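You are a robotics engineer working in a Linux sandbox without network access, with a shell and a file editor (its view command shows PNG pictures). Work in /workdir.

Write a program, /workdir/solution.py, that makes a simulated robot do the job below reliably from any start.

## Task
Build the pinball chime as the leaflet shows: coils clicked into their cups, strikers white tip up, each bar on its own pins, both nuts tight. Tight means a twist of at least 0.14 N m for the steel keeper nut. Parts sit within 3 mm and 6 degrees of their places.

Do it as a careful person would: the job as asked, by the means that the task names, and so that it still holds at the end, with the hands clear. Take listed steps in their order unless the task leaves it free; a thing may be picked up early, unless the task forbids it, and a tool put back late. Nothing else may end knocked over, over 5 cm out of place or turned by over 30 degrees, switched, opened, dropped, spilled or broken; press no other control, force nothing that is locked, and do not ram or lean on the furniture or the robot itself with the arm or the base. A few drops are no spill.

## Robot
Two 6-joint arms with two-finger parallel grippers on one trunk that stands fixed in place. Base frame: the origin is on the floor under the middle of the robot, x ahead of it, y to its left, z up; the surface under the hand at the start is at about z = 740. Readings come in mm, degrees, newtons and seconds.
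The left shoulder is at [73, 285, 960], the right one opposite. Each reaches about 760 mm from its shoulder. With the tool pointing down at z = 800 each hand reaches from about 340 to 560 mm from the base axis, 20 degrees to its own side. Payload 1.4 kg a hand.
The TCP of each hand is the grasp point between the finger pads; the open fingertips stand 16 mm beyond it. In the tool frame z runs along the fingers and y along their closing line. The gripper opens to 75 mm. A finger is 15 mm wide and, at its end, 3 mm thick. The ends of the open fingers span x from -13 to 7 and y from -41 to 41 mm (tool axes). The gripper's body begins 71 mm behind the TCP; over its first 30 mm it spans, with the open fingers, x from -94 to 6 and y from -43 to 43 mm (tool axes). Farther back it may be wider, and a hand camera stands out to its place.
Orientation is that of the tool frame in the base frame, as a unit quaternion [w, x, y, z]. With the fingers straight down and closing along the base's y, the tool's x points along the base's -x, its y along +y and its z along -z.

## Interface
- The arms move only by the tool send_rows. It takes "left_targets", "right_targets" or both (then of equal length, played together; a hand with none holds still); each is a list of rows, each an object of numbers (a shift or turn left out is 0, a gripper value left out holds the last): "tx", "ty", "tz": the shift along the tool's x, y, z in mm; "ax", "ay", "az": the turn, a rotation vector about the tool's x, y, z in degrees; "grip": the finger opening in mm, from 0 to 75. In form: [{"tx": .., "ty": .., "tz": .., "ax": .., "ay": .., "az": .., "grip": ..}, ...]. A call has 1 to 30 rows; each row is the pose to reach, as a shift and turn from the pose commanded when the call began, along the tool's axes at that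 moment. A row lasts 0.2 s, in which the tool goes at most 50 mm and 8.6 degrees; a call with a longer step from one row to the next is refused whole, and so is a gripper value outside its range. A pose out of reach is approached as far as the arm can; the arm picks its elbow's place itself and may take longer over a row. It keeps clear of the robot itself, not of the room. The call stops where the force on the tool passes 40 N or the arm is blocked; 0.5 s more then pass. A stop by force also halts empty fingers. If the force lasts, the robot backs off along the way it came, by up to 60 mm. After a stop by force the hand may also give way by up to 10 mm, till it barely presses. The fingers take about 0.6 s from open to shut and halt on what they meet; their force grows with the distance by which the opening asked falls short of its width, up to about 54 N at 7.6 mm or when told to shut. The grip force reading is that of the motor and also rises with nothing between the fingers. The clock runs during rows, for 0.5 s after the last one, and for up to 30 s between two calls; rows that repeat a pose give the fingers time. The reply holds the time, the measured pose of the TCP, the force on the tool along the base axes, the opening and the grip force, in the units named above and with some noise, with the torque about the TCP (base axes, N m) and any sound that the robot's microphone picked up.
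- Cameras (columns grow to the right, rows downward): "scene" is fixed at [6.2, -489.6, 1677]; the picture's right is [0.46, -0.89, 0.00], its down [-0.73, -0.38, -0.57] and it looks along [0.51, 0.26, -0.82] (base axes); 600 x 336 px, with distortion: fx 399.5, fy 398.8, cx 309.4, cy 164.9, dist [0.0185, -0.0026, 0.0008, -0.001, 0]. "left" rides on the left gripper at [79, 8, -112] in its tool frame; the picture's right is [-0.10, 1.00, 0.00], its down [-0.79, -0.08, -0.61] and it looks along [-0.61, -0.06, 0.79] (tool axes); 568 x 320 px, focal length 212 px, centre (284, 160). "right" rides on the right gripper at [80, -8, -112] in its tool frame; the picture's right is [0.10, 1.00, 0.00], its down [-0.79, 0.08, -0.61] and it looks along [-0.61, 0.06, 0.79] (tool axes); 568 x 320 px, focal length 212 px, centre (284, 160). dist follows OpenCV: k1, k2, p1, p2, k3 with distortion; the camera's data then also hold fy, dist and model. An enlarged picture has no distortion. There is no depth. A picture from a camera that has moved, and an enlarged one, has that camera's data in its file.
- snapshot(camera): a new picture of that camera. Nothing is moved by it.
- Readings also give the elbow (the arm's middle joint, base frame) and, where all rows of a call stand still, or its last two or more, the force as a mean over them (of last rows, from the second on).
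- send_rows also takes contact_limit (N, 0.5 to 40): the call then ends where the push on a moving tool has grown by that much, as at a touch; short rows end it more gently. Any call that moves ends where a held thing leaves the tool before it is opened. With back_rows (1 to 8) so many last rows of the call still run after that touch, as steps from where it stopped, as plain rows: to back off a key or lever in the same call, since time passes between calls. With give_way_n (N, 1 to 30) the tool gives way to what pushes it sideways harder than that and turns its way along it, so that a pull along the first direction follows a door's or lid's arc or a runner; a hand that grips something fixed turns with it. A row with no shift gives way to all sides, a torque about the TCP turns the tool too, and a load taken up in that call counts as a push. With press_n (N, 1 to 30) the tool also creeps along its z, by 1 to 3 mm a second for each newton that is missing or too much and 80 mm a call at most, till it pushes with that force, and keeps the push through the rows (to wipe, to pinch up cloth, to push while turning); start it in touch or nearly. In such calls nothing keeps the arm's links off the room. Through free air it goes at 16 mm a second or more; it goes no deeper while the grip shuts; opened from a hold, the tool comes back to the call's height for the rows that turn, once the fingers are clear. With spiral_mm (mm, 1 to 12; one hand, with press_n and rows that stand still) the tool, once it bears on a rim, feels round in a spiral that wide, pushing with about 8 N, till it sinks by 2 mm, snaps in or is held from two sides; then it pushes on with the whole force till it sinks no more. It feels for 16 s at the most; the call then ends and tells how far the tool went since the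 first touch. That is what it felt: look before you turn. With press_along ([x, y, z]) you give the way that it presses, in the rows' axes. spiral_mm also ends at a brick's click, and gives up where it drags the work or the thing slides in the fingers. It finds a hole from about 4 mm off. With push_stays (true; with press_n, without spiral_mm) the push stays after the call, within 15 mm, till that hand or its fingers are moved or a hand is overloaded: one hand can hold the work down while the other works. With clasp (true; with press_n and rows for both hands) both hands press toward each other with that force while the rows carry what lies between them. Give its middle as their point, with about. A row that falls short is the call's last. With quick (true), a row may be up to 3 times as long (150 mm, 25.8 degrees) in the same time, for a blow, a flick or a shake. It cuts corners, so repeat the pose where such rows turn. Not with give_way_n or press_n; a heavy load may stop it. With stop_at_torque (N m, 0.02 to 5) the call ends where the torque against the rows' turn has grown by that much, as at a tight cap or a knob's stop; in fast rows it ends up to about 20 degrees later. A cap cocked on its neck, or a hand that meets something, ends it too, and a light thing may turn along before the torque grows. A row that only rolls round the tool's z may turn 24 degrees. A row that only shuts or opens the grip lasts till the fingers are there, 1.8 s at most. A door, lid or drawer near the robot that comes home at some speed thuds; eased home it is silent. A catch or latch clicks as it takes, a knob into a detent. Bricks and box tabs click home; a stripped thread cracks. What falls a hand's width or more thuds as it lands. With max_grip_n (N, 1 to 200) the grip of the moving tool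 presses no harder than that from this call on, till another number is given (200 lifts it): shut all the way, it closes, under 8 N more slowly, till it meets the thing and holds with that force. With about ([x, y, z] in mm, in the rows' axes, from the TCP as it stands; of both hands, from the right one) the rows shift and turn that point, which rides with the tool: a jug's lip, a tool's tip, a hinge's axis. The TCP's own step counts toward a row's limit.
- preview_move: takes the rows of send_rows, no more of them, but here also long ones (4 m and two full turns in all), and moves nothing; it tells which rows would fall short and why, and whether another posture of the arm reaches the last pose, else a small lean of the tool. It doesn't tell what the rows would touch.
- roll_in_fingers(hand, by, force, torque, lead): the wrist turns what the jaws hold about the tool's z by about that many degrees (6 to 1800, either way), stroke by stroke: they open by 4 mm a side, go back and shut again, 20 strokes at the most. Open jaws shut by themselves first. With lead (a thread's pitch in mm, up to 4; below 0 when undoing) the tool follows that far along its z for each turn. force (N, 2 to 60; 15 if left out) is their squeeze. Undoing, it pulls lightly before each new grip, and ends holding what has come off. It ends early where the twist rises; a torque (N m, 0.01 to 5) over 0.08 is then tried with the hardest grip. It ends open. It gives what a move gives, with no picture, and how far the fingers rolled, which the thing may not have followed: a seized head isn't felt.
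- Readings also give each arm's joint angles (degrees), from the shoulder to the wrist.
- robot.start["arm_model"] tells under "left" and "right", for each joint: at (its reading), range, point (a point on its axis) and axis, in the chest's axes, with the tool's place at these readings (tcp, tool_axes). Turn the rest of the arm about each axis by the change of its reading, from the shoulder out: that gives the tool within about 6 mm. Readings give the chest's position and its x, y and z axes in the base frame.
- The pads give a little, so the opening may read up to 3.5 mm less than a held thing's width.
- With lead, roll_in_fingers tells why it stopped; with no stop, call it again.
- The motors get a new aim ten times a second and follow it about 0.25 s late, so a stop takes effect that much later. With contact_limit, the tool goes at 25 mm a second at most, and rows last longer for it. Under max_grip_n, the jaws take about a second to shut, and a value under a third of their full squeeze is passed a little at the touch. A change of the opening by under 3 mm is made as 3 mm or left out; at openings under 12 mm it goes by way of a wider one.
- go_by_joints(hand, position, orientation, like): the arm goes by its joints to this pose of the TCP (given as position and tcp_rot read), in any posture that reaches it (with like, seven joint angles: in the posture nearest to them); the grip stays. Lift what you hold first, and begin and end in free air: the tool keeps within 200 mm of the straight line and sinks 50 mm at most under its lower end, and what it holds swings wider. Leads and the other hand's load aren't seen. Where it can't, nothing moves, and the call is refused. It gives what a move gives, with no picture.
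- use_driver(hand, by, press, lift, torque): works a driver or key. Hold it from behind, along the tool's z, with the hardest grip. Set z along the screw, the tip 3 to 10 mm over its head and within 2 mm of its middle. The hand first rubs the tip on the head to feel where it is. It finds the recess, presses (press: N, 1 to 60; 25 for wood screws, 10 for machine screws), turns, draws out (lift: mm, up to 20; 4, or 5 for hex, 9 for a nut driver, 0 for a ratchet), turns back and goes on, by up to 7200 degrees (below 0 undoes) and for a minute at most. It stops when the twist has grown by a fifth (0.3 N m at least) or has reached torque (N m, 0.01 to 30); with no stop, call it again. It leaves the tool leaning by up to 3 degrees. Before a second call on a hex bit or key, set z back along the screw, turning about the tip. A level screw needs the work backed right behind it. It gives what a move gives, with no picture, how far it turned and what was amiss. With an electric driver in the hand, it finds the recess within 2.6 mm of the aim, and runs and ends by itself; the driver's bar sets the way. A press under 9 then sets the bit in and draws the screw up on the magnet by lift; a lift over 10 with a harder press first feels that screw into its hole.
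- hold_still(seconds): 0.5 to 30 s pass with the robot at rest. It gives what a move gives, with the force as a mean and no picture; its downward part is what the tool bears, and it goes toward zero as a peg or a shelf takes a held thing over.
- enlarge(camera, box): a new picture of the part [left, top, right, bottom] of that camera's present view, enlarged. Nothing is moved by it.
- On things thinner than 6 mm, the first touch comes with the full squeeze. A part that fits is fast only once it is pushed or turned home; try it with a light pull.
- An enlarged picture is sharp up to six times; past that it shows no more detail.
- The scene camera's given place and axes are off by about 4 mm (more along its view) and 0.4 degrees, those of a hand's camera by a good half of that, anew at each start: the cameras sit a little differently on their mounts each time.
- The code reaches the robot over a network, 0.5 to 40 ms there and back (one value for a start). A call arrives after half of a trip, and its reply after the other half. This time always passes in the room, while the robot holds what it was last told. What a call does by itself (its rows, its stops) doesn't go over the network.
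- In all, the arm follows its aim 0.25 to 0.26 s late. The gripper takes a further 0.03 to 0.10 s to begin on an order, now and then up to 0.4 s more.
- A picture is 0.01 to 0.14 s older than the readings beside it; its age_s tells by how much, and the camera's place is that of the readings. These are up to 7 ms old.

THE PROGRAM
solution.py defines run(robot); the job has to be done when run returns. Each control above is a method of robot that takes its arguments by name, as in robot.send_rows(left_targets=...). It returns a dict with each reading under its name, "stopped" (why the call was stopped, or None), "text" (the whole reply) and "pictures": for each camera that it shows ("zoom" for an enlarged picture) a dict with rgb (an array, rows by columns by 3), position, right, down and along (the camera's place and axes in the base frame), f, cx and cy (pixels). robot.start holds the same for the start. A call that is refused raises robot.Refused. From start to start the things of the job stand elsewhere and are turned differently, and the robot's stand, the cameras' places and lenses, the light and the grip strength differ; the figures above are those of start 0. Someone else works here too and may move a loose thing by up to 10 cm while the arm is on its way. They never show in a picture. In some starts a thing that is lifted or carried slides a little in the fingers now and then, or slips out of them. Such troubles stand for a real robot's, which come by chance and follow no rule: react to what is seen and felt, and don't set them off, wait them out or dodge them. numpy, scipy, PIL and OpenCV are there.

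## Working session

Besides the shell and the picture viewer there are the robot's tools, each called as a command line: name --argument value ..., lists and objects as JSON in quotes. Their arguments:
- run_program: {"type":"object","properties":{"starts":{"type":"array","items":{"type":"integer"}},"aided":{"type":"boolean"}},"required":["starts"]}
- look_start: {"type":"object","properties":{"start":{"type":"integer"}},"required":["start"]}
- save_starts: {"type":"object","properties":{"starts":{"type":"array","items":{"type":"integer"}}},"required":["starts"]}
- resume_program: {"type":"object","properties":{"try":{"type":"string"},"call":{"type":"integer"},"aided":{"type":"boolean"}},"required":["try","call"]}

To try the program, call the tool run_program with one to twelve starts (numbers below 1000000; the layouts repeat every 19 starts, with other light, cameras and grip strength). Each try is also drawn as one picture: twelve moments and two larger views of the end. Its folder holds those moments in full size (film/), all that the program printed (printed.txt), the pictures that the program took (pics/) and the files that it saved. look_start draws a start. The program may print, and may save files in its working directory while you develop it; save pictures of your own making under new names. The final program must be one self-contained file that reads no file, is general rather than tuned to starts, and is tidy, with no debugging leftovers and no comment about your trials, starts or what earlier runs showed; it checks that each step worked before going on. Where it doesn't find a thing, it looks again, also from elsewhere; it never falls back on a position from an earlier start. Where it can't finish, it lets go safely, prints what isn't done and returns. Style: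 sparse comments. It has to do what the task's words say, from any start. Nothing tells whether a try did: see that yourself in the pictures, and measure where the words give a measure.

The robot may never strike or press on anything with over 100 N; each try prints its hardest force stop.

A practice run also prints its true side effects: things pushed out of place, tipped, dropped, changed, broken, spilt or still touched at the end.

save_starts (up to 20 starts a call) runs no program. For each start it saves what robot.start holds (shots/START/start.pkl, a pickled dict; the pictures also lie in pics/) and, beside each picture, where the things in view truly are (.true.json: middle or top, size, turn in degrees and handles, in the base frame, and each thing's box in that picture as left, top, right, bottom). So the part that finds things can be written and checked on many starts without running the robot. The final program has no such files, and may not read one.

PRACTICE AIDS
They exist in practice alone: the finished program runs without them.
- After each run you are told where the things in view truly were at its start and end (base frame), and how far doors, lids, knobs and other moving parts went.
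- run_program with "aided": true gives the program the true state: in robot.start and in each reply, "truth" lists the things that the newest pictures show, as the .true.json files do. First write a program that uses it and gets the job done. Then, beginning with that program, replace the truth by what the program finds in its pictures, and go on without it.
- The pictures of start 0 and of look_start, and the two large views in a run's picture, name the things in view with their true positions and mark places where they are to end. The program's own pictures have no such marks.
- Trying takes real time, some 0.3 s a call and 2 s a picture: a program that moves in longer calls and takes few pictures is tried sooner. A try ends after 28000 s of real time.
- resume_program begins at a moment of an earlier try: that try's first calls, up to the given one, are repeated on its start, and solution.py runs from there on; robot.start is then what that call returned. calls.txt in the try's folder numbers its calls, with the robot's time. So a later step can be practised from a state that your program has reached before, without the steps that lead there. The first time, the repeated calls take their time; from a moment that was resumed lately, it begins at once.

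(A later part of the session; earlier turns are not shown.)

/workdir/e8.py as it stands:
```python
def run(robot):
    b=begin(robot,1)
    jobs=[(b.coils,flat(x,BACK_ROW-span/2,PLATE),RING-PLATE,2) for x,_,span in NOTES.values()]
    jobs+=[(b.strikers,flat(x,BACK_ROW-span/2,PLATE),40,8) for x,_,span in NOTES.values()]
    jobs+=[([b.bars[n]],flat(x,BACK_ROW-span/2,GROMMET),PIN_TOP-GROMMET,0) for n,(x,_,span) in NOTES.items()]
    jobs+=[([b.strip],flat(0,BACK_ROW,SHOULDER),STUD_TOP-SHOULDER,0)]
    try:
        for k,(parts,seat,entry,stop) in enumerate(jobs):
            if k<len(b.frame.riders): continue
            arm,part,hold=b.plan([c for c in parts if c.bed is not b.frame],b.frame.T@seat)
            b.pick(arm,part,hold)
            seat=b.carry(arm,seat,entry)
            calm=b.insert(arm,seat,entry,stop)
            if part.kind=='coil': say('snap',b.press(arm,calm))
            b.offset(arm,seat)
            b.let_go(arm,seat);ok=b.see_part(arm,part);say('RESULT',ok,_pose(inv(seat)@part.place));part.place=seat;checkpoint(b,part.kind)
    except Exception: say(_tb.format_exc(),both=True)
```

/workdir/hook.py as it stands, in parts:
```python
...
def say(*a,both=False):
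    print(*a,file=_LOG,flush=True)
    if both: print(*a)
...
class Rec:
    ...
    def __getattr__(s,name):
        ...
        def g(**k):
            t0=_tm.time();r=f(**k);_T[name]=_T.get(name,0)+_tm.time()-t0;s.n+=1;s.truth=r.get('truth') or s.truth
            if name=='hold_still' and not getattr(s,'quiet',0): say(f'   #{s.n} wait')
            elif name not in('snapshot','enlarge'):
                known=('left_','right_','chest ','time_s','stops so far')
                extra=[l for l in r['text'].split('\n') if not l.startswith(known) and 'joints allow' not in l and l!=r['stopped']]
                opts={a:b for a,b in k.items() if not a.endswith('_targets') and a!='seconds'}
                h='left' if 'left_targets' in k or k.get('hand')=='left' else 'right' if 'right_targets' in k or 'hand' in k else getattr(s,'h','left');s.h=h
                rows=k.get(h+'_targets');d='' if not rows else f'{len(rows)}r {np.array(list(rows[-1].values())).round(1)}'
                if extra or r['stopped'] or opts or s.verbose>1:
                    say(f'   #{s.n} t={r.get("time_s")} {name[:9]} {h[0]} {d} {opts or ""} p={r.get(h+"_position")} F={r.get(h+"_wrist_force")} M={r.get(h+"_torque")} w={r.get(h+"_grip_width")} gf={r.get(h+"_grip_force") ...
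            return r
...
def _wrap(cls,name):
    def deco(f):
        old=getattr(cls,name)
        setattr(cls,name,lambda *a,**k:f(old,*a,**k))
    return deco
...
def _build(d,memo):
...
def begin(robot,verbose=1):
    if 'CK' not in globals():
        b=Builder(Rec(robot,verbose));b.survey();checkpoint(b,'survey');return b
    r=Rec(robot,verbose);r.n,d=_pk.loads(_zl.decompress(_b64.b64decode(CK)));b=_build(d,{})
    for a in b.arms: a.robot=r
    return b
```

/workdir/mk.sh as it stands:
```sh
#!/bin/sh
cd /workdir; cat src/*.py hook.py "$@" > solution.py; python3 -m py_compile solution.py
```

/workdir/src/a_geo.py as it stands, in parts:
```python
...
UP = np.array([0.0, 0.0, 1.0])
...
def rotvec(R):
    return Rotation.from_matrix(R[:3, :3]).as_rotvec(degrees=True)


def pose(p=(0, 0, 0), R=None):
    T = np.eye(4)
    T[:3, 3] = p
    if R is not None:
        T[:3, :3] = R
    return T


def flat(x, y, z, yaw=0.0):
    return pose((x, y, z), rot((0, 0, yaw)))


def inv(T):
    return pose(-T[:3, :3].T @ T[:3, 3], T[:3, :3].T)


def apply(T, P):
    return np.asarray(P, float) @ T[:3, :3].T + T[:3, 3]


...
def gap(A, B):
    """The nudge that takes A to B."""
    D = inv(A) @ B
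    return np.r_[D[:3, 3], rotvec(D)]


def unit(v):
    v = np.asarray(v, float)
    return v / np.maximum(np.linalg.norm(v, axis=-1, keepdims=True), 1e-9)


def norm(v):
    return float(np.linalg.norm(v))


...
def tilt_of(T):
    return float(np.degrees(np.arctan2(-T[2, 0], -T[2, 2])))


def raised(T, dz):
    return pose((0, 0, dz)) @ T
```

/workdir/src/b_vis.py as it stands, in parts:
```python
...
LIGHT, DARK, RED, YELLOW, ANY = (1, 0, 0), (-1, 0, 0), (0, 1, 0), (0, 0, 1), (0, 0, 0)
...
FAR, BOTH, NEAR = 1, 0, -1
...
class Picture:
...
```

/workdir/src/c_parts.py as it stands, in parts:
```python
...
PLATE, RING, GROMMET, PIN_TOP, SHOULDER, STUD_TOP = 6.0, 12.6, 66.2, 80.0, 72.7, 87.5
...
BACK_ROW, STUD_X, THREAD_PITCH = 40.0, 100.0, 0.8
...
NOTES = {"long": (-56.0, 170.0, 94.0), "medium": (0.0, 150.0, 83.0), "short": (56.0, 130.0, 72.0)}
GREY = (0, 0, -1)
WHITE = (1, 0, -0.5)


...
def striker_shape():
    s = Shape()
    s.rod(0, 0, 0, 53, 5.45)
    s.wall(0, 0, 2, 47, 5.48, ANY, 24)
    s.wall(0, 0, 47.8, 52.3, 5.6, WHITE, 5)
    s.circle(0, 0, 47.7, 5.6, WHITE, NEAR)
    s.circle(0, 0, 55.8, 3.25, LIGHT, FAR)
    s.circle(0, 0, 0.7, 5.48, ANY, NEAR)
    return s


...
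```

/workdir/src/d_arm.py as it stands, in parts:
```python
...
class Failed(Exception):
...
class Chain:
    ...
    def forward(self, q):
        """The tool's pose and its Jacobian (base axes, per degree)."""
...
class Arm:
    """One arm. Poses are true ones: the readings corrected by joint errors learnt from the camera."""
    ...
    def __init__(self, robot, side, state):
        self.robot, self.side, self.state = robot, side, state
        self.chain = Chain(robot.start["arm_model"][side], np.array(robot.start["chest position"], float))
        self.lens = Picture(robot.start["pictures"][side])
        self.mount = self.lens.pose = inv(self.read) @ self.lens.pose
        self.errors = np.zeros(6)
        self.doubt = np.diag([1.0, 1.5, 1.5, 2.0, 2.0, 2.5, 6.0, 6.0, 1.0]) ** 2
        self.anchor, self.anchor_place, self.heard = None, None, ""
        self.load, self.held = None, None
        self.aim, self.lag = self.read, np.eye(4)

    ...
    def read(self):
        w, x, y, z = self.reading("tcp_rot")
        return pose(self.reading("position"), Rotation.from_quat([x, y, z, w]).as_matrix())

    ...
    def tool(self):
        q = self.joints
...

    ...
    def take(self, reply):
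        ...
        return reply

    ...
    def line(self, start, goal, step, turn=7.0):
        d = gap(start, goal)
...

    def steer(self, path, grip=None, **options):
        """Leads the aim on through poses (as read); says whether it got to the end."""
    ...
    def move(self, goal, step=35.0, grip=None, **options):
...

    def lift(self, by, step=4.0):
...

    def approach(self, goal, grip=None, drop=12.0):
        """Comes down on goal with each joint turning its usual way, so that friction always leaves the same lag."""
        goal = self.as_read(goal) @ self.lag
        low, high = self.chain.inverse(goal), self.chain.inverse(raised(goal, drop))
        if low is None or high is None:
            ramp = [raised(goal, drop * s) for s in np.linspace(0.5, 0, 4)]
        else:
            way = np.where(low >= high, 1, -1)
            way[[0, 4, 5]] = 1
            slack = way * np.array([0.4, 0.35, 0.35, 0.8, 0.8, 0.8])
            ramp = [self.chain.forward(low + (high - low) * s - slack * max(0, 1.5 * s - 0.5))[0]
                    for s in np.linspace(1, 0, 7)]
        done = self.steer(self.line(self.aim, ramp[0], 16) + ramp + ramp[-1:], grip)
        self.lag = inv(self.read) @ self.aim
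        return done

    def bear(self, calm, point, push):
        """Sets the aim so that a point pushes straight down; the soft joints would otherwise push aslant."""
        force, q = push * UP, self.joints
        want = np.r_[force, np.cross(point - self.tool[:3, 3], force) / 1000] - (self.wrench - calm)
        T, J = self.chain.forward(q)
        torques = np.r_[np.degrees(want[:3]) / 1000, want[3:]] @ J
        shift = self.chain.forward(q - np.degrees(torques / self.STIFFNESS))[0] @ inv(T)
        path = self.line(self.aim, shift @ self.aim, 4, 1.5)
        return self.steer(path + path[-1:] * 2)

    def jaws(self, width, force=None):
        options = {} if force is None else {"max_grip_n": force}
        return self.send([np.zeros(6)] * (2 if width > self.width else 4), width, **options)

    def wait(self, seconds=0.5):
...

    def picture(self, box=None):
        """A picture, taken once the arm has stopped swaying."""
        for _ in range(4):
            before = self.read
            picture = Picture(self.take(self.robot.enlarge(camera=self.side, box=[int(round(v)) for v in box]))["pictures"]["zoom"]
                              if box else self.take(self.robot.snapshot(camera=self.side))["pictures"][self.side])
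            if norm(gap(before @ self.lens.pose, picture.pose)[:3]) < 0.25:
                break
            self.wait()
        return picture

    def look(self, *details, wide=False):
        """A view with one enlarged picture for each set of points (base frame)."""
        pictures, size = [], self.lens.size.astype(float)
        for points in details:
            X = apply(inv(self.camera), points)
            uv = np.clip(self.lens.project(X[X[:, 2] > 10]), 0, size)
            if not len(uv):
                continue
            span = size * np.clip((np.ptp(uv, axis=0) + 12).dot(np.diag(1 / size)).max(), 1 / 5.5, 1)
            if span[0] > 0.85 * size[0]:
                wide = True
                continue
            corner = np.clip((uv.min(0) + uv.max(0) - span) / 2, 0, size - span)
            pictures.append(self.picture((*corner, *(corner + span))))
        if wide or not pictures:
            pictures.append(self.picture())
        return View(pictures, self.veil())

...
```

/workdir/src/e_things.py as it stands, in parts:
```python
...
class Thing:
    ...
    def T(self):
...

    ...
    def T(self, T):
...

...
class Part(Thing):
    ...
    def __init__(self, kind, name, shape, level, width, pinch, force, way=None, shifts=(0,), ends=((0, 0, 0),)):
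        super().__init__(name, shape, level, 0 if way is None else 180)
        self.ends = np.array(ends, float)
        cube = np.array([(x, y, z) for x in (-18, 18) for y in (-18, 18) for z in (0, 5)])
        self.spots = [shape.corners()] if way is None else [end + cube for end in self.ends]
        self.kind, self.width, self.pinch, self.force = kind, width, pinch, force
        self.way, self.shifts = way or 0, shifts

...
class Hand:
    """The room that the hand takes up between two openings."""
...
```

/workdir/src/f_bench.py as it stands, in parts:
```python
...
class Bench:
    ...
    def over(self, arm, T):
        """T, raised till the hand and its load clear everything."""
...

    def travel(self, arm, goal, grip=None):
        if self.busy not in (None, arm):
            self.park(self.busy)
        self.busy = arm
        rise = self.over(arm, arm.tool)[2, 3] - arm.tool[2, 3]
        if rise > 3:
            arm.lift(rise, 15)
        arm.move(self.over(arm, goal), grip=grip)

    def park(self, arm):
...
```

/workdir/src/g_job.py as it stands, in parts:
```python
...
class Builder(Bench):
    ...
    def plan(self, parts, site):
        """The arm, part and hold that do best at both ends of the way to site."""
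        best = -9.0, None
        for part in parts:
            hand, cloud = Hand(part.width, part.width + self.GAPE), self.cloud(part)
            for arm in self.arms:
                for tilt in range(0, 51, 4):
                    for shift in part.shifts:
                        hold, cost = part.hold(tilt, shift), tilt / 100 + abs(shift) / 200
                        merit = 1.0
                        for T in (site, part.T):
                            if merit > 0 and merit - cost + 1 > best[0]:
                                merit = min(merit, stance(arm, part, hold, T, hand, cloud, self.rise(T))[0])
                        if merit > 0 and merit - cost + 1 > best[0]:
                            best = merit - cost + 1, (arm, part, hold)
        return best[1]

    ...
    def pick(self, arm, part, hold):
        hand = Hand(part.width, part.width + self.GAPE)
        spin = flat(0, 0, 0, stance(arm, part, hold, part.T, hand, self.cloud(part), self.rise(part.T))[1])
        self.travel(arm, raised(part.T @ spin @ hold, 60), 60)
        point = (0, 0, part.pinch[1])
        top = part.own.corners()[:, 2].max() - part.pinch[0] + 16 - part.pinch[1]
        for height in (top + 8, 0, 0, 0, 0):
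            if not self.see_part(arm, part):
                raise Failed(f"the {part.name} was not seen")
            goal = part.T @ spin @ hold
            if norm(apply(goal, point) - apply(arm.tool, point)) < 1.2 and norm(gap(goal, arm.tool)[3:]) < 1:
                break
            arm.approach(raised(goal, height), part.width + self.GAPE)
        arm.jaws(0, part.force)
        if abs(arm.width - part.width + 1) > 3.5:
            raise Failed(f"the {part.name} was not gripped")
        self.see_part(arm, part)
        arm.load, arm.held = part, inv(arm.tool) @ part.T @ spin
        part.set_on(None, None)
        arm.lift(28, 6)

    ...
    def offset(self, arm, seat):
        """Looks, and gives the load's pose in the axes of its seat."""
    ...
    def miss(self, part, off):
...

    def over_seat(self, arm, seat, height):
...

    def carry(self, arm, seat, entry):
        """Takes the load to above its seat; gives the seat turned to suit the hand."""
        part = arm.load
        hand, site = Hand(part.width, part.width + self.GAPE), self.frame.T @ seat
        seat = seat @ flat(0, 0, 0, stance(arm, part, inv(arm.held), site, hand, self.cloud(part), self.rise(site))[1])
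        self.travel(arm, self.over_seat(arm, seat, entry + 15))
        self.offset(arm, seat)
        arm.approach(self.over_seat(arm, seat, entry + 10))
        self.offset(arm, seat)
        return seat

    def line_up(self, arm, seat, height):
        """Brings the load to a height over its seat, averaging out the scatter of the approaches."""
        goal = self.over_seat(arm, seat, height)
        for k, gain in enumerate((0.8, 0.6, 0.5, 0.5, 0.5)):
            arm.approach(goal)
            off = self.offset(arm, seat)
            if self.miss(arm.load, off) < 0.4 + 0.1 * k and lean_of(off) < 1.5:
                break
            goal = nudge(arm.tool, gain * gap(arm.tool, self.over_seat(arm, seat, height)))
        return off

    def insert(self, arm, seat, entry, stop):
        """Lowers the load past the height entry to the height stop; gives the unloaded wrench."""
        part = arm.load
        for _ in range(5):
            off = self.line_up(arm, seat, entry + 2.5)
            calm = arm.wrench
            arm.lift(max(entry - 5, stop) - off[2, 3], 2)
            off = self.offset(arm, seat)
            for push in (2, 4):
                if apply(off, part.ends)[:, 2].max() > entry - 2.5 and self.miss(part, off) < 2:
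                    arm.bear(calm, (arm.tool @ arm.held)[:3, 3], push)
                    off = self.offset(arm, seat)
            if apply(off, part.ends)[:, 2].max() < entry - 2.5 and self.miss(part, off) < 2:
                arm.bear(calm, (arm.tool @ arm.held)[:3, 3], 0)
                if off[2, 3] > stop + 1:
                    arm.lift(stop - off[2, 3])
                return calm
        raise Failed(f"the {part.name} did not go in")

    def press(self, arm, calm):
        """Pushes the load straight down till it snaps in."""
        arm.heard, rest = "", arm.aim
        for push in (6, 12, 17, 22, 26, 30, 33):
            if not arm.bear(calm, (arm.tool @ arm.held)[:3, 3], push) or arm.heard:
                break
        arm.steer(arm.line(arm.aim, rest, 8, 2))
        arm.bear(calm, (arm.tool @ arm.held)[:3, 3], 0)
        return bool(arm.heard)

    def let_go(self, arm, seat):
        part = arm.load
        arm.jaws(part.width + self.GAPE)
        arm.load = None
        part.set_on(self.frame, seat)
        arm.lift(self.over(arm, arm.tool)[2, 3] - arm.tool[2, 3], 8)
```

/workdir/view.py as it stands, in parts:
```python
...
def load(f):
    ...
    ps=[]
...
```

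```bash
cd /workdir; cat > lg.sh <<'EOF'
#!/bin/sh
grep -v "sees \| load \|discover" /workdir/runs/$1*/log.txt | sed 's/ F \[.*//; s/  */ /g; s/send_rows . [0-9]*r \[[^]]*\]//; s/ p=\[[^]]*\]//; s/array//g' | cut -c1-${2:-150}
EOF
chmod +x lg.sh; ./lg.sh 016
```

```text
CHECKPOINT 291 survey t 179.9 real 120 {'send_rows': 16, 'enlarge': 36, 'hold_still': 40, 'snapshot': 15}
#291 PLAN coil ('right', ([609.5 , -97.57, 760.26]), 'tilt', 36, ([-1.18, 0. , 28.62])) 5.8 s
 #379 t=249.9  {'max_grip_n': 60} F=[0.8, -0.3, 1.8] M=[0.01, 0.02, 0.04] w=31.0 gf=59.4 
 #414 OFFSET [-6.02 -6.37 81.78 -0.7 2.12 0.56]
 #431 OFFSET [-7.2 -2.86 8.85 0.16 1.96 0.04]
 #448 OFFSET [ 0.13 0.95 8.54 0.01 0.05 -0.02]
 #465 OFFSET [-0.9 0.09 8.81 -0.02 0.31 -0.15]
 #482 OFFSET [0.54 1.15 9.35 0. 0.32 0.11]
 #499 OFFSET [-0.7 -0.23 8.11 0.35 0.15 0.06]
 #516 OFFSET [ 0.73 -0.32 9.56 0.04 -0.16 -0.04]
 #533 OFFSET [ 0.38 -0.21 6.71 0.05 -0.17 -0.05]
 #550 OFFSET [-0.4 0.08 5.94 -0.15 -0.07 -0.21]
 #567 OFFSET [-1.26 -0.13 2.11 0.07 -0.19 -0.46]
 #571 t=388.9  F=[-0.4, -1.1, 2.7] M=[-0.2, 0.24, -0.06] w=30.8 gf=59.2 stopped in row 21 (right hand): the arm was blocked; the commanded pose is now
snap True
 #589 OFFSET [-0.96 0.21 0.93 0.77 0.34 -0.54]
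RESULT True [ 0.41 -0.01 0.18 0.02 -0.02 -0. ]
CHECKPOINT 607 coil t 412.9 real 299 {'send_rows': 62, 'enlarge': 68, 'hold_still': 115, 'snapshot': 33}
#607 PLAN coil ('right', ([ 609.57, -156.72, 760.78]), 'tilt', 32, ([-1.06, 0. , 28.7 ])) 3.7 s
 #677 t=464.6  {'max_grip_n': 60} F=[1.6, -0.4, 1.5] M=[-0.01, 0.11, -0.01] w=30.8 gf=58.7 
 #712 OFFSET [-5.14 -2.06 83.62 -0.04 1.48 -0.14]
 #729 OFFSET [-7.69 -1.5 7.3 0.1 1.69 -0.12]
 #746 OFFSET [-0.38 0.48 9.74 0.48 -0.75 0.49]
 #763 OFFSET [ 0.91 1.27 10.6 0.28 -0.32 -0.1 ]
 #780 OFFSET [-0.73 -0.43 7.7 -0.26 0.18 -0.07]
 #797 OFFSET [-0.46 0.68 7.7 0.11 0.14 0.18]
 #814 OFFSET [-0.27 0.3 9.77 -0.11 0.18 0.22]
 #819 OFFSET [-0.24 0.62 1.78 -0.08 0.22 0.17]
 #823 t=574.0  F=[1.4, 1.9, 15.8] M=[-0.13, 0.35, -0.03] w=30.8 gf=58.8 ['heard: snap']
snap True
 #841 OFFSET [-0.28 0.02 0.38 -0.02 0.49 -0.29]
RESULT True [ 0.14 0.03 0.22 0.03 -0.11 -0. ]
CHECKPOINT 859 coil t 601.9 real 441 {'send_rows': 101, 'enlarge': 94, 'hold_still': 173, 'snapshot': 45}
#859 PLAN coil ('right', ([ 611.3 , -220.98, 761.16]), 'tilt', 28, ([-0.94, 0. , 28.77])) 1.9 s
 #928 t=651.3  {'max_grip_n': 60} F=[0.1, -0.8, 0.8] M=[0.02, 0.06, 0.01] w=31.0 gf=58.5 
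 #963 OFFSET [-4.96 0.21 85.96 -0.09 1.67 -0.26]
 #980 OFFSET [-8.55 0.12 7.9 0.57 0.76 0.05]
 #997 OFFSET [ 0.68 0.28 8.35 0.15 -0.31 0.17]
 #1014 OFFSET [-0.58 0.04 7.74 -0.02 -0.04 -0.12]
 #1031 OFFSET [-0.93 0.07 7.47 -0.07 0.26 -0.19]
 #1048 OFFSET [-0.03 1.07 6.83 -0. 0.21 0.11]
 #1065 OFFSET [ 0.51 -0.24 10.76 -0.09 -0.22 0.13]
 #1082 OFFSET [ 0.97 0.04 5.82 -0.04 -0.43 0.11]
 #1099 OFFSET [-0.75 -0.17 1.79 -0.26 -0.13 0.2 ]
 #1103 t=781.3  F=[1.4, 1.5, 15.8] M=[-0.26, 0.2, 0.02] w=30.9 gf=59.0 ['heard: snap']
snap True
 #1107 OFFSET [-0.02 -0.07 0.44 -0.14 0.35 0.32]
RESULT True [ 0.3 -0.01 0.13 0.03 -0.02 -0. ]
CHECKPOINT 1125 coil t 803.1 real 579 {'send_rows': 140, 'enlarge': 119, 'hold_still': 227, 'snapshot': 55}
#1125 PLAN striker None 3.0 s
Traceback (most recent call last):
 File "solution.py", line 1323, in run
 arm,part,hold=b.plan([c for c in parts if c.bed is not b.frame],b.frame.T@seat)
 ^^^^^^^^^^^^^
TypeError: cannot unpack non-iterable NoneType object
```

```bash
cd /workdir; grep "#571" runs/016*/log.txt | cut -c1-420; python3 - <<'EOF'
s=open('src/d_arm.py').read()
a=s.index('    def picture(self'); b=s.index('    def look(self')
s=s[:a]+'''    def picture(self, box=None):
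        """A picture, taken once the arm has stopped swaying."""
        for _ in range(3):
            before = self.read
            reply = self.take(self.robot.snapshot(camera=self.side) if box is None else
                              self.robot.enlarge(camera=self.side, box=[int(round(v)) for v in box]))
            if norm(gap(before, self.read)[:3]) < 0.35:
                break
            self.wait()
        return Picture(reply["pictures"][self.side if box is None else "zoom"])

'''+s[b:]
s=s.replace("self.mount = self.lens.pose = inv(self.read) @ self.lens.pose","self.mount = inv(self.read) @ self.lens.pose")
open('src/d_arm.py','w').write(s)
s=open('src/g_job.py').read()
s=s.replace('''        self.travel(arm, self.over_seat(arm, seat, entry + 15))
        self.offset(arm, seat)
''','''        self.travel(arm, self.over_seat(arm, seat, entry + 15), exact=True)
        self.offset(arm, seat)
''')
s=s.replace("self.travel(arm, raised(part.T @ spin @ hold, 60), 60)","self.travel(arm, raised(part.T @ spin @ hold, 60), 60, exact=True)")
s=s.replace("site = Hand(part.width, part.width + self.GAPE), self.frame.T @ seat\n","site = Hand(part.width, part.width + self.GAPE), raised(self.frame.T @ seat, part.drop)\n")
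s=s.replace("for T in (site, part.T):","for T in (raised(site, part.drop), part.T):")
s=s.replace("< 0.4 + 0.1 * k and","< 0.6 + 0.15 * k and")
open('src/g_job.py','w').write(s)
s=open('src/f_bench.py').read()
s=s.replace('''    def travel(self, arm, goal, grip=None):''','''    def travel(self, arm, goal, grip=None, exact=False):''')
s=s.replace('''        arm.move(self.over(arm, goal), grip=grip)
''','''        if exact:
            arm.approach(self.over(arm, goal), grip, step=35)
        else:
            arm.move(self.over(arm, goal), grip=grip)
''')
open('src/f_bench.py','w').write(s)
s=open('src/d_arm.py').read()
s=s.replace("def approach(self, goal, grip=None, drop=12.0):","def approach(self, goal, grip=None, step=16.0, drop=12.0):").replace("self.line(self.aim, ramp[0], 16)","self.line(self.aim, ramp[0], step)")
open('src/d_arm.py','w').write(s)
s=open('src/e_things.py').read()
s=s.replace("        self.ends = np.array(ends, float)\n","        self.ends, self.drop = np.array(ends, float), 10.0 if kind == \"striker\" else 0.0\n")
open('src/e_things.py','w').write(s)
s=open('hook.py').read()
s+='''
@_wrap(Arm,'bear')
def _(old,s,calm,point,push):
    a=s.aim;r=old(s,calm,point,push);say(f'  #{REC.n} bear {push}',s.wrench-calm,'step',s.aim[:3,3]-a[:3,3],rotvec(s.aim@inv(a)));return r
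'''
s=s.replace("s.n+=1;s.truth","s.n+=1;s.keys=list(r);s.truth")
open('hook.py','w').write(s)
EOF
sed -i 's/,40,8) for/,40,10) for/; s/^    jobs=\[(b.coils/    b.arms[0].picture();say(REC.keys)\n    jobs=[(b.coils/' e8.py
cat > p1.py <<'EOF'
from dev import *
import time,base64,zlib
exec(open('hook.py').read().split("import base64 as _b64")[1].split('\n',1)[1].split('def checkpoint')[0])
def ck(f):
    g={};exec(open(glob.glob(f)[0]).read(),g);return _build(pickle.loads(zlib.decompress(base64.b64decode(g['CK'])))[1],{})
if __name__=='__main__':
    b=ck('runs/016*/ck_1125*')
    for s in b.strikers: s.drop=10
    for x,_,span in NOTES.values():
        r=b.plan(b.strikers,b.frame.T@flat(x,BACK_ROW-span/2,PLATE));print(r and (r[0].side,tilt_of(r[2])))
EOF
python3 p1.py; ./mk.sh e8.py
```

```text
   #571 t=388.9 send_rows r 21r [ 64.7 -11.   12.6   1.7  10.   -2.8]  p=[459.5, 163.0, 787.0] F=[-0.4, -1.1, 2.7] M=[-0.2, 0.24, -0.06] w=30.8 gf=59.2 stopped in row 21 (right hand): the arm was blocked; the commanded pose is now the measured one ['heard: snap']
('left', 40.0)
('right', 32.0)
('right', 28.0)
```

run_program --starts '[7]' --aided true

```text
start 7: the program ran to its end; ended at 281 s after 229 calls; force stops 0; side effects: none; picture: runs/017_start7/film.png
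truly, at the start (base frame, mm): chime frame middle [495.0, 105.0, 784.0], turned -65.0 degrees; chime striker middle [545.0, -103.0, 773.0], turned -89.0 degrees; long chime bar middle [446.0, 328.0, 756.0], turned -100.0 degrees; chime striker middle [546.0, -165.0, 773.0], turned -89.0 degrees; medium chime bar middle [467.0, 458.0, 756.0], turned -100.0 degrees; chime striker middle [547.0, -227.0, 773.0], turned -89.0 degrees; short chime bar middle [456.0, 393.0, 756.0], turned -100.0 degrees; red keeper strip middle [332.0, 238.0, 756.0], turned -78.0 degrees; chime coil middle [613.0, -100.0, 781.0], turned -89.0 degrees; chime coil middle [614.0, -164.0, 781.0], turned -89.0 degrees; chime coil middle [615.0, -228.0, 781.0], turned -89.0 degrees; steel keeper nut middle [481.0, -131.0, 768.0], turned -89.0 degrees; steel keeper nut middle [482.0, -201.0, 768.0], turned -89.0 degrees; keeper rest middle [332.0, 238.0, 747.0], turned 12.0 degrees; chime bar rest middle [456.0, 393.0, 747.0], turned -100.0 degrees; chime parts block middle [546.0, -165.0, 750.0], turned -89.0 degrees
truly, at the end (base frame, mm): chime frame middle [495.0, 106.0, 784.0], turned -65.0 degrees; chime striker middle [545.0, -103.0, 773.0], turned -89.0 degrees; long chime bar middle [446.0, 328.0, 756.0], turned -100.0 degrees; chime striker middle [546.0, -165.0, 773.0], turned -89.0 degrees; medium chime bar middle [467.0, 458.0, 756.0], turned -100.0 degrees; chime striker middle [547.0, -227.0, 773.0], turned -89.0 degrees; short chime bar middle [456.0, 393.0, 756.0], turned -100.0 degrees; red keeper strip middle [332.0, 238.0, 756.0], turned -78.0 degrees; chime coil middle [465.0, 154.0, 766.0], turned -80.0 degrees; chime coil middle [493.0, 105.0, 766.0], turned -80.0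 degrees; chime coil middle [522.0, 56.0, 766.0], turned -69.0 degrees; steel keeper nut middle [481.0, -131.0, 768.0], turned -89.0 degrees; steel keeper nut middle [482.0, -201.0, 768.0], turned -89.0 degrees; chime parts block middle [546.0, -165.0, 750.0], turned -89.0 degrees; chime leaflet middle [794.0, 169.0, 873.0], turned -78.0 degrees; keeper rest middle [332.0, 238.0, 747.0], turned 12.0 degrees
Traceback (most recent call last):
  File "solution.py", line 1332, in run
    b.pick(arm,part,hold)
    ~~~~~~^^^^^^^^^^^^^^^
  File "solution.py", line 1112, in pick
    raise Failed(f"the {part.name} was not seen")
<run_path>.Failed: the striker was not seen
```

```bash
cd /workdir; ./lg.sh 017 170
```

```text
CHECKPOINT 73 survey t 52.9 real 52 {'send_rows': 17, 'enlarge': 18, 'snapshot': 6}
['stopped', 'text', 'taken', 'truth', 'pictures']
#74 PLAN coil ('right', ([610.06, -98.56, 760.07]), 'tilt', 36, ([-1.18, 0. , 28.62])) 5.2 s
 #85 t=74.1  {'max_grip_n': 60} F=[-2.1, -1.1, 0.1] M=[0.0, -0.08, 0.01] w=31.0 gf=59.3 
 #92 OFFSET [-3.67 -1.6 83.55 -0.6 1.58 1.03]
 #95 OFFSET [-1.74 -1.44 16.91 0.37 0.19 0.09]
 #98 OFFSET [-0.13 -0.31 10.05 0.45 0.43 0.08]
 #101 OFFSET [0.85 0.18 6.92 0.74 0.04 0.04]
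 #102 bear 2 [ 0.6 1.3 1. -0.02 0.01 0.01] step [ 0.08 -3.3 -1.19] [-0.56 0.25 -0.33]
 #104 OFFSET [-0.19 0.29 5.93 0.8 0.11 -0.07]
 #105 bear 4 [ 0.4 -0.4 1.4 0. 0.02 0. ] step [ -7.4 -2.42 -15.27] [-0.98 1.67 0.54]
 #107 OFFSET [-0.57 0.39 2.07 0.6 -0.17 -0.13]
 #108 bear 0 [-0.4 -0.8 1.3 0.01 -0.03 0.02] step [7.16 1.73 9.4 ] [ 0.87 -1.38 -0.53]
 #109 bear 6 [ 1.5 2.1 7.4 0.02 0.04 -0.01] step [-17.61 -22.33 -35.09] [-5.47 4.54 0.27]
 #110 bear 12 [-1. -1.4 9.3 -0.06 0.03 0. ] step [ -8.77 -3.07 -19.5 ] [-0.73 2. 0.35]
 #111 t=107.5  F=[-0.1, -1.3, 1.7] M=[0.24, -0.07, 0.01] w=31.0 gf=59.0 stopped in row 25 (right hand): the arm was blocked; the commanded pose is now the measured one ['
 #111 bear 17 [ 0.7 -0.3 2.1 0.27 -0.09 0.01] step [22.42 25.56 55.88] [ 7.08 -6.82 -0.53]
 #113 bear 0 [ 2.5 2.2 0.4 0.13 -0.15 0.04] step [-10.66 -16.03 -7.17] [-3.52 3.04 -0.39]
snap True
 #115 OFFSET [-0.75 0.11 0.92 0.74 0.2 -0.67]
RESULT True [ 0.36 -0.02 0.2 0.01 -0.01 0. ]
CHECKPOINT 119 coil t 115.0 real 104 {'send_rows': 49, 'enlarge': 26, 'snapshot': 11}
#119 PLAN coil ('right', ([ 610.18, -158.24, 760.66]), 'tilt', 32, ([-1.06, 0. , 28.7 ])) 3.6 s
 #133 t=135.7  {'max_grip_n': 60} F=[-2.0, -0.5, -0.6] M=[-0.02, -0.02, 0.03] w=30.8 gf=59.3 
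 #140 OFFSET [-4.73 -2.28 78.84 -0.87 2.24 0.24]
 #143 OFFSET [-3.19 -0.99 22.57 0.25 -0.35 -0.11]
 #146 OFFSET [ 0.76 -0.4 7.95 0.1 -0.47 -0.05]
 #149 OFFSET [-0.58 0.35 9.58 0.25 -0.04 0.01]
 #152 OFFSET [ 0.36 0.81 5.59 0.41 -0.2 0.04]
 #153 bear 2 [-2.1 -1.5 2. 0. 0.03 -0.04] step [5.46 5.53 3.83] [ 1.57 -1.27 -0.12]
 #155 OFFSET [ 0.5 0.78 5.55 0.13 -0.34 -0.13]
 #156 bear 4 [ 2. 1.7 2.6 0.02 -0.03 0.02] step [-19.24 -15.99 -25.1 ] [-4.32 4.79 0.26]
 #158 OFFSET [-0.5 0.63 1.59 0.18 -0.07 -0.41]
 #159 bear 0 [ 1.9 2.1 1.8 -0.07 0.12 0.01] step [21.18 19.88 29.78] [ 5.15 -5.24 -0.31]
 #160 bear 6 [ 1.2 0.8 5.5 -0.08 0.08 -0.08] step [ -5.68 -0.9 -17.81] [-0.44 1.58 0.4 ]
 #161 bear 12 [-1.5 -1.7 9.8 -0.06 0.1 0.03] step [-16.61 -18.66 -38.16] [-4.23 4.52 -0.32]
 #162 t=176.5  F=[-0.4, 0.5, 15.3] M=[-0.2, 0.15, -0.02] w=30.8 gf=58.8 ['heard: snap']
 #162 bear 17 [ 1.1 2.6 16.1 -0.19 0.16 -0.02] step [-43.34 -43.09 -50.01] [-8.97 9.27 0.62]
 #164 bear 0 [-1.7 -0.9 -0.2 -0.11 -0.11 -0.01] step [ 0.75 11.74 8.62] [ 3.34 -0.3 0.11]
snap True
 #166 OFFSET [ 2.34 0.29 -0.25 0.25 -0.5 -0.81]
RESULT True [-0.08 0.05 0.19 -0.02 -0.05 -0. ]
CHECKPOINT 170 coil t 188.1 real 167 {'send_rows': 93, 'enlarge': 35, 'snapshot': 15}
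#170 PLAN coil ('right', ([ 611.9 , -222.39, 760.79]), 'tilt', 28, ([-0.94, 0. , 28.77])) 1.9 s
 #187 t=213.2  {'max_grip_n': 60} F=[-0.3, 0.5, 0.6] M=[0.02, 0.03, 0.01] w=31.0 gf=58.5 
 #194 OFFSET [-5.77 0.33 79.66 -0.46 2.42 0.04]
 #197 OFFSET [-2.09 0.55 25.61 -0.03 -0.82 0.2 ]
 #200 OFFSET [-0.12 1.02 8.39 0.09 -0.05 -0.04]
 #203 OFFSET [-0.08 -0.66 7.25 -0.04 0.32 -0.05]
 #206 OFFSET [-0.47 -0.57 3.33 0.01 0.31 -0.05]
 #207 bear 0 [-2.5 -1.1 0.6 -0.05 -0.04 0. ] step [2.81 3.59 3.2 ] [ 0.76 -0.85 -0.06]
 #209 bear 6 [ 0.8 2. 6.2 -0.06 0. -0.02] step [-28.37 -17.35 -38.29] [-4.84 6.82 0.71]
 #210 bear 12 [ 0.3 0.4 11. -0.06 0.02 -0.04] step [-16.77 -4.2 -25.59] [-1.52 3.32 0.63]
 #211 t=247.6  F=[-0.2, -1.9, 14.3] M=[0.01, 0.09, 0.03] w=31.0 gf=59.3 ['heard: snap']
 #211 bear 17 [-0.3 -1.5 15.2 0. 0.07 0.01] step [-23.39 -18.46 -29.14] [-3.75 4.72 -0.06]
 #213 bear 0 [ 1.5 2. 0.5 -0.06 0.1 0.02] step [-12.21 -9.61 -10.09] [-2.13 3.33 -0.1 ]
snap True
 #215 OFFSET [-0.36 -0.22 0.57 -0.12 0.49 -0.22]
RESULT True [ 0.16 0.01 0.23 0.02 -0.02 -0. ]
CHECKPOINT 219 coil t 260.2 real 224 {'send_rows': 130, 'enlarge': 45, 'snapshot': 17}
#219 PLAN striker ('left', ([ 538.65, -100.58, 744.35]), 'tilt', 40, ([-5.14, 0. , 52.13])) 5.0 s
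 #229 MISSED striker [(0.5, 62), (0.38, 62), (0.2, 58), (0.43, 47), (0.51, 42), (0.26, 62), (0.36, 62), (0.24, 53)]
Traceback (most recent call last):
 File "solution.py", line 1332, in run
 b.pick(arm,part,hold)
 ~~~~~~^^^^^^^^^^^^^^^
 File "solution.py", line 1112, in pick
 raise Failed(f"the {part.name} was not seen")
<run_path>.Failed: the striker was not seen
```

```bash
cd /workdir; grep "#111 t\|#162 t" runs/017*/log.txt | cut -c1-120; grep "#22[0-9]" runs/017*/log.txt | cut -c1-160;  python3 view.py 017 700 0229_striker 0229_striker- 0226_striker 0229_parts+
```

```text
   #111 t=107.5 send_rows r 25r [ 76.3 -20.9  13.5   3.3  11.9  -3.1]  p=[460.2, 163.1, 783.7] F=[-0.1, -1.3, 1.7] M=[0.
   #162 t=176.5 send_rows r 24r [ 74.8 -21.9  12.7   3.5  12.1  -2.8]  p=[485.4, 112.4, 777.1] F=[-0.4, 0.5, 15.3] M=[-0
  #223 l sees parts block 0.87 n=426 d=[ 3.56  6.82  4.66  0.13 -0.24  0.  ] at [ 547.63 -164.13  741.06   -0.05   -0.24  -88.12]
  #223 l sees striker 0.86 n=62 d=[ 0.08 -0.01 -0.1  -0.05 -0.06 -0.  ] at [ 545.98 -102.22  745.76   -0.14   -0.24  -88.12]
  #226 l sees parts block 0.85 n=446 d=[-0.94  0.67 -0.22 -0.04 -0.11 -0.02] at [ 548.12 -162.77  740.27   -0.09   -0.2   -88.21]
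  #226 l sees striker 0.68 n=62 d=[ 0.28  0.05 -0.02 -0.04 -0.04 -0.  ] at [ 546.63 -101.13  744.95   -0.25   -0.2   -88.21]
  #229 l sees parts block 0.80 n=449 d=[ 0.69 -0.84 -0.51 -0.03 -0.07 -0.22] at [ 547.58 -162.94  739.78   -0.12   -0.2   -88.42]
  #229 MISSED striker [(0.5, 62), (0.38, 62), (0.2, 58), (0.43, 47), (0.51, 42), (0.26, 62), (0.36, 62), (0.24, 53)]
```

View /workdir/tmp/v.png

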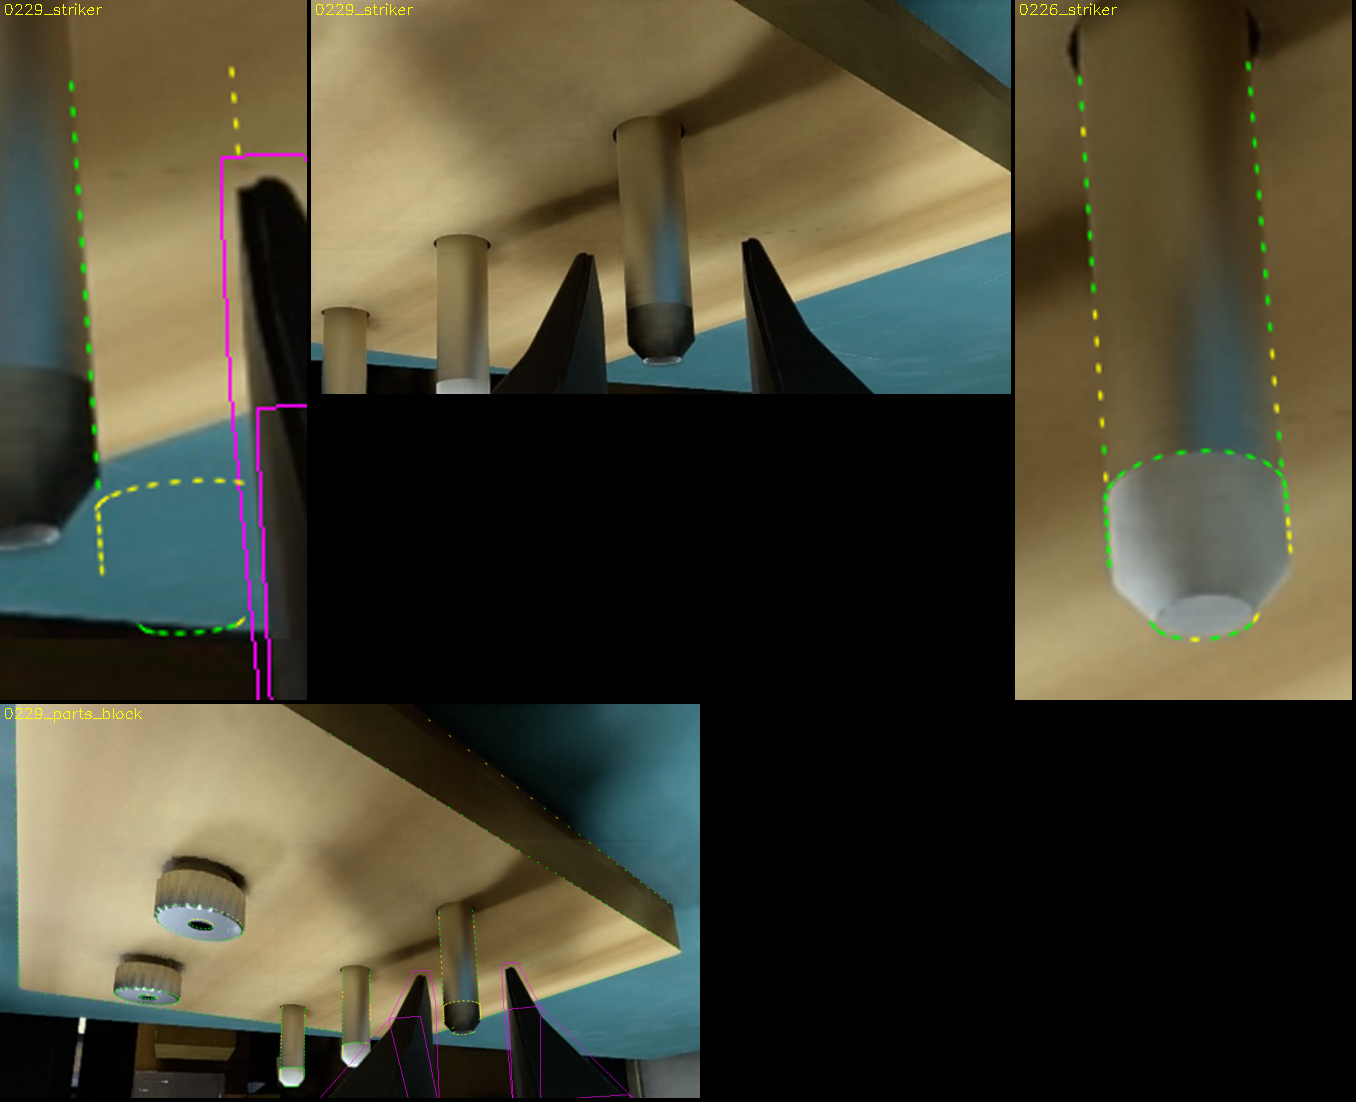

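```bash
cd /workdir; python3 - <<'EOF'
s=open('src/d_arm.py').read()
a=s.index('    def bear(self'); b=s.index('    def jaws(self')
s=s[:a]+'''    def pushing(self, point, forces, slant=0.0):
        """Aims at which a blocked point of the hand pushes down with these forces.

        The joints are so soft that an aim straight below the hand would push it far outward.
        """
        q, way = self.joints, slant * unit((point - self.chain.base) * (1, 1, 0)) - UP
        T, J = self.chain.forward(q)
        torques = np.r_[np.degrees(way), np.cross(point - self.tool[:3, 3], way)] @ J / 1000
        return [self.chain.forward(q + force * np.degrees(torques / self.STIFFNESS))[0] @ inv(T) @ self.aim
                for force in forces]

'''+s[b:]
a=s.index('    def picture(self'); b=s.index('    def look(self')
s=s[:a]+'''    def picture(self, box=None):
        """A picture, taken once the arm has stopped swaying."""
        for _ in range(3):
            picture = Picture(self.robot.snapshot(camera=self.side)["pictures"][self.side] if box is None else
                              self.robot.enlarge(camera=self.side, box=[round(v) for v in box])["pictures"]["zoom"])
            if norm(apply(self.read, self.eye) - picture.pose[:3, 3]) < 0.6:
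                break
            self.wait()
        return picture

'''+s[b:]
s=s.replace("        self.mount = inv(self.read) @ self.lens.pose\n","        self.mount = inv(self.read) @ self.lens.pose\n        self.eye = self.mount[:3, 3]\n")
s=s.replace("box=[round(v) for v in box]","box=[int(v + 0.5) for v in box]")
open('src/d_arm.py','w').write(s)
s=open('src/c_parts.py').read()
s=s.replace("5.6, WHITE, 5)","5.6, ANY, 5)").replace("5.6, WHITE, NEAR)","5.6, ANY, NEAR)").replace("3.25, LIGHT, FAR)","3.25, ANY, FAR)")
s=s.replace("GREY = (0, 0, -1)\nWHITE = (1, 0, -0.5)\n","")
open('src/c_parts.py','w').write(s)
s=open('src/g_job.py').read()
a=s.index('    def insert(self'); b=s.index('    def let_go')
s=s[:a]+'''    def insert(self, arm, seat, entry, stop):
        """Lowers the load past the height entry to the height stop."""
        part = arm.load
        for attempt in range(6):
            off = self.line_up(arm, seat, entry + 2.5)
            arm.lift(entry - 2 - off[2, 3], 2)
            off = self.offset(arm, seat)
            if apply(off, part.ends)[:, 2].max() > entry - 3 and self.miss(part, off) < 2:
                push = (5.0 if part.kind == "coil" else 2.5) + 0.5 * attempt
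                path = arm.pushing((arm.tool @ arm.held)[:3, 3], push * np.array([0.2, 0.4, 0.6, 0.8, 1, 1, 1, 0.6, 0.3, 0]))
                arm.steer(path[:-3] + [raised(T, -4) for T in path[-3:]])
                off = self.offset(arm, seat)
            if apply(off, part.ends)[:, 2].max() < entry - 2.5 and self.miss(part, off) < 2:
                arm.lift(min(stop - off[2, 3], -0.5))
                return
        raise Failed(f"the {part.name} did not go in")

    def press(self, arm):
        """Pushes the load down till it snaps in."""
        arm.heard = ""
        for slant, most in ((0.25, 25), (0.5, 33)):
            rest, done = arm.aim, 0
            path = arm.pushing((arm.tool @ arm.held)[:3, 3], np.arange(1, most + 1), slant)
            for upto in range(17, most + 1, 4):
                if not arm.steer(path[done + 1:upto:2] + [path[upto - 1]] * 2):
                    arm.aim, done = arm.read, 0
                    break
                done = upto
                if arm.heard:
                    break
            arm.steer(path[:done][::-3] + arm.line(path[0] if done else arm.aim, rest, 8))
            if arm.heard:
                return
        raise Failed(f"the {arm.load.name} did not snap in")

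'''+s[b:]
s=s.replace("entry + 10))","entry + 13))")
open('src/g_job.py','w').write(s)
s=open('hook.py').read()
a=s.index("@_wrap(Arm,'bear')");s=s[:a]
open('hook.py','w').write(s)
s=open('e8.py').read()
s=s.replace("    b.arms[0].picture();say(REC.keys)\n","").replace("calm=b.insert","b.insert").replace("say('snap',b.press(arm,calm))","b.press(arm)")
open('e8.py','w').write(s)
s=open('hook.py').read()
s=s.replace("    for a in b.arms: a.robot=r\n","""    for a in b.arms: a.robot=r
    refresh(b)
""")
s+='''
def refresh(b):
    class R: start=dict(REC.start,**b._start) if hasattr(b,'_start') else None
    old=Arm.__init__;Arm.__init__=lambda *a:None
    try: n=Builder(REC)
    finally: Arm.__init__=old
    for t,u in zip(b.things,n.things):
        for k,v in vars(u).items():
            if k not in('bed','place','riders'): setattr(t,k,v)
    for a in b.arms:
        if not hasattr(a,'eye'): a.eye=apply(inv(a.read),REC.start['pictures'][a.side]['position']) if a.side in REC.start.get('pictures',{}) else np.array([79,8,-112.]) if a.side=='left' else np.array([80,-8,-112.])
'''
open('hook.py','w').write(s)
EOF
./mk.sh runs/017*/ck_0219* e8.py; sed -n 217,220p runs/017*/calls.txt
```

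```text
217 260.2 s send_rows
218 260.2 s enlarge
219 260.2 s enlarge
220 269.2 s send_rows
```

resume_program --try "017_start7" --call 219 --aided true

```text
start 7: the program ran to its end; ended at 937 s after 891 calls; force stops 0; side effects: none; picture: runs/018_start7/film.png
truly, at the start (base frame, mm): chime frame middle [495.0, 105.0, 784.0], turned -65.0 degrees; chime striker middle [545.0, -103.0, 773.0], turned -89.0 degrees; long chime bar middle [446.0, 328.0, 756.0], turned -100.0 degrees; chime striker middle [546.0, -165.0, 773.0], turned -89.0 degrees; medium chime bar middle [467.0, 458.0, 756.0], turned -100.0 degrees; chime striker middle [547.0, -227.0, 773.0], turned -89.0 degrees; short chime bar middle [456.0, 393.0, 756.0], turned -100.0 degrees; red keeper strip middle [332.0, 238.0, 756.0], turned -78.0 degrees; chime coil middle [613.0, -100.0, 781.0], turned -89.0 degrees; chime coil middle [614.0, -164.0, 781.0], turned -89.0 degrees; chime coil middle [615.0, -228.0, 781.0], turned -89.0 degrees; steel keeper nut middle [481.0, -131.0, 768.0], turned -89.0 degrees; steel keeper nut middle [482.0, -201.0, 768.0], turned -89.0 degrees; keeper rest middle [332.0, 238.0, 747.0], turned 12.0 degrees; chime bar rest middle [456.0, 393.0, 747.0], turned -100.0 degrees; chime parts block middle [546.0, -165.0, 750.0], turned -89.0 degrees
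truly, at the end (base frame, mm): chime frame middle [495.0, 106.0, 784.0], turned -65.0 degrees; long chime bar middle [465.0, 153.0, 808.0], turned -65.0 degrees; chime striker middle [493.0, 104.0, 774.0], turned -55.0 degrees; medium chime bar middle [494.0, 105.0, 808.0], turned -65.0 degrees; short chime bar middle [522.0, 56.0, 808.0], turned -65.0 degrees; red keeper strip middle [531.0, 122.0, 815.0], turned -65.0 degrees; chime coil middle [465.0, 154.0, 766.0], turned -80.0 degrees; chime coil middle [493.0, 105.0, 766.0], turned -80.0 degrees; chime coil middle [522.0, 56.0, 766.0], turned -69.0 degrees; steel keeper nut middle [481.0, -131.0, 768.0], turned -89.0 degrees; steel keeper nut middle [482.0, -201.0, 768.0], turned -89.0 degrees; keeper rest middle [332.0, 238.0, 747.0], turned 12.0 degrees; chime leaflet middle [794.0, 169.0, 873.0], turned -78.0 degrees; chime bar rest middle [456.0, 393.0, 747.0], turned -100.0 degrees; chime parts block middle [546.0, -165.0, 750.0], turned -89.0 degrees
```

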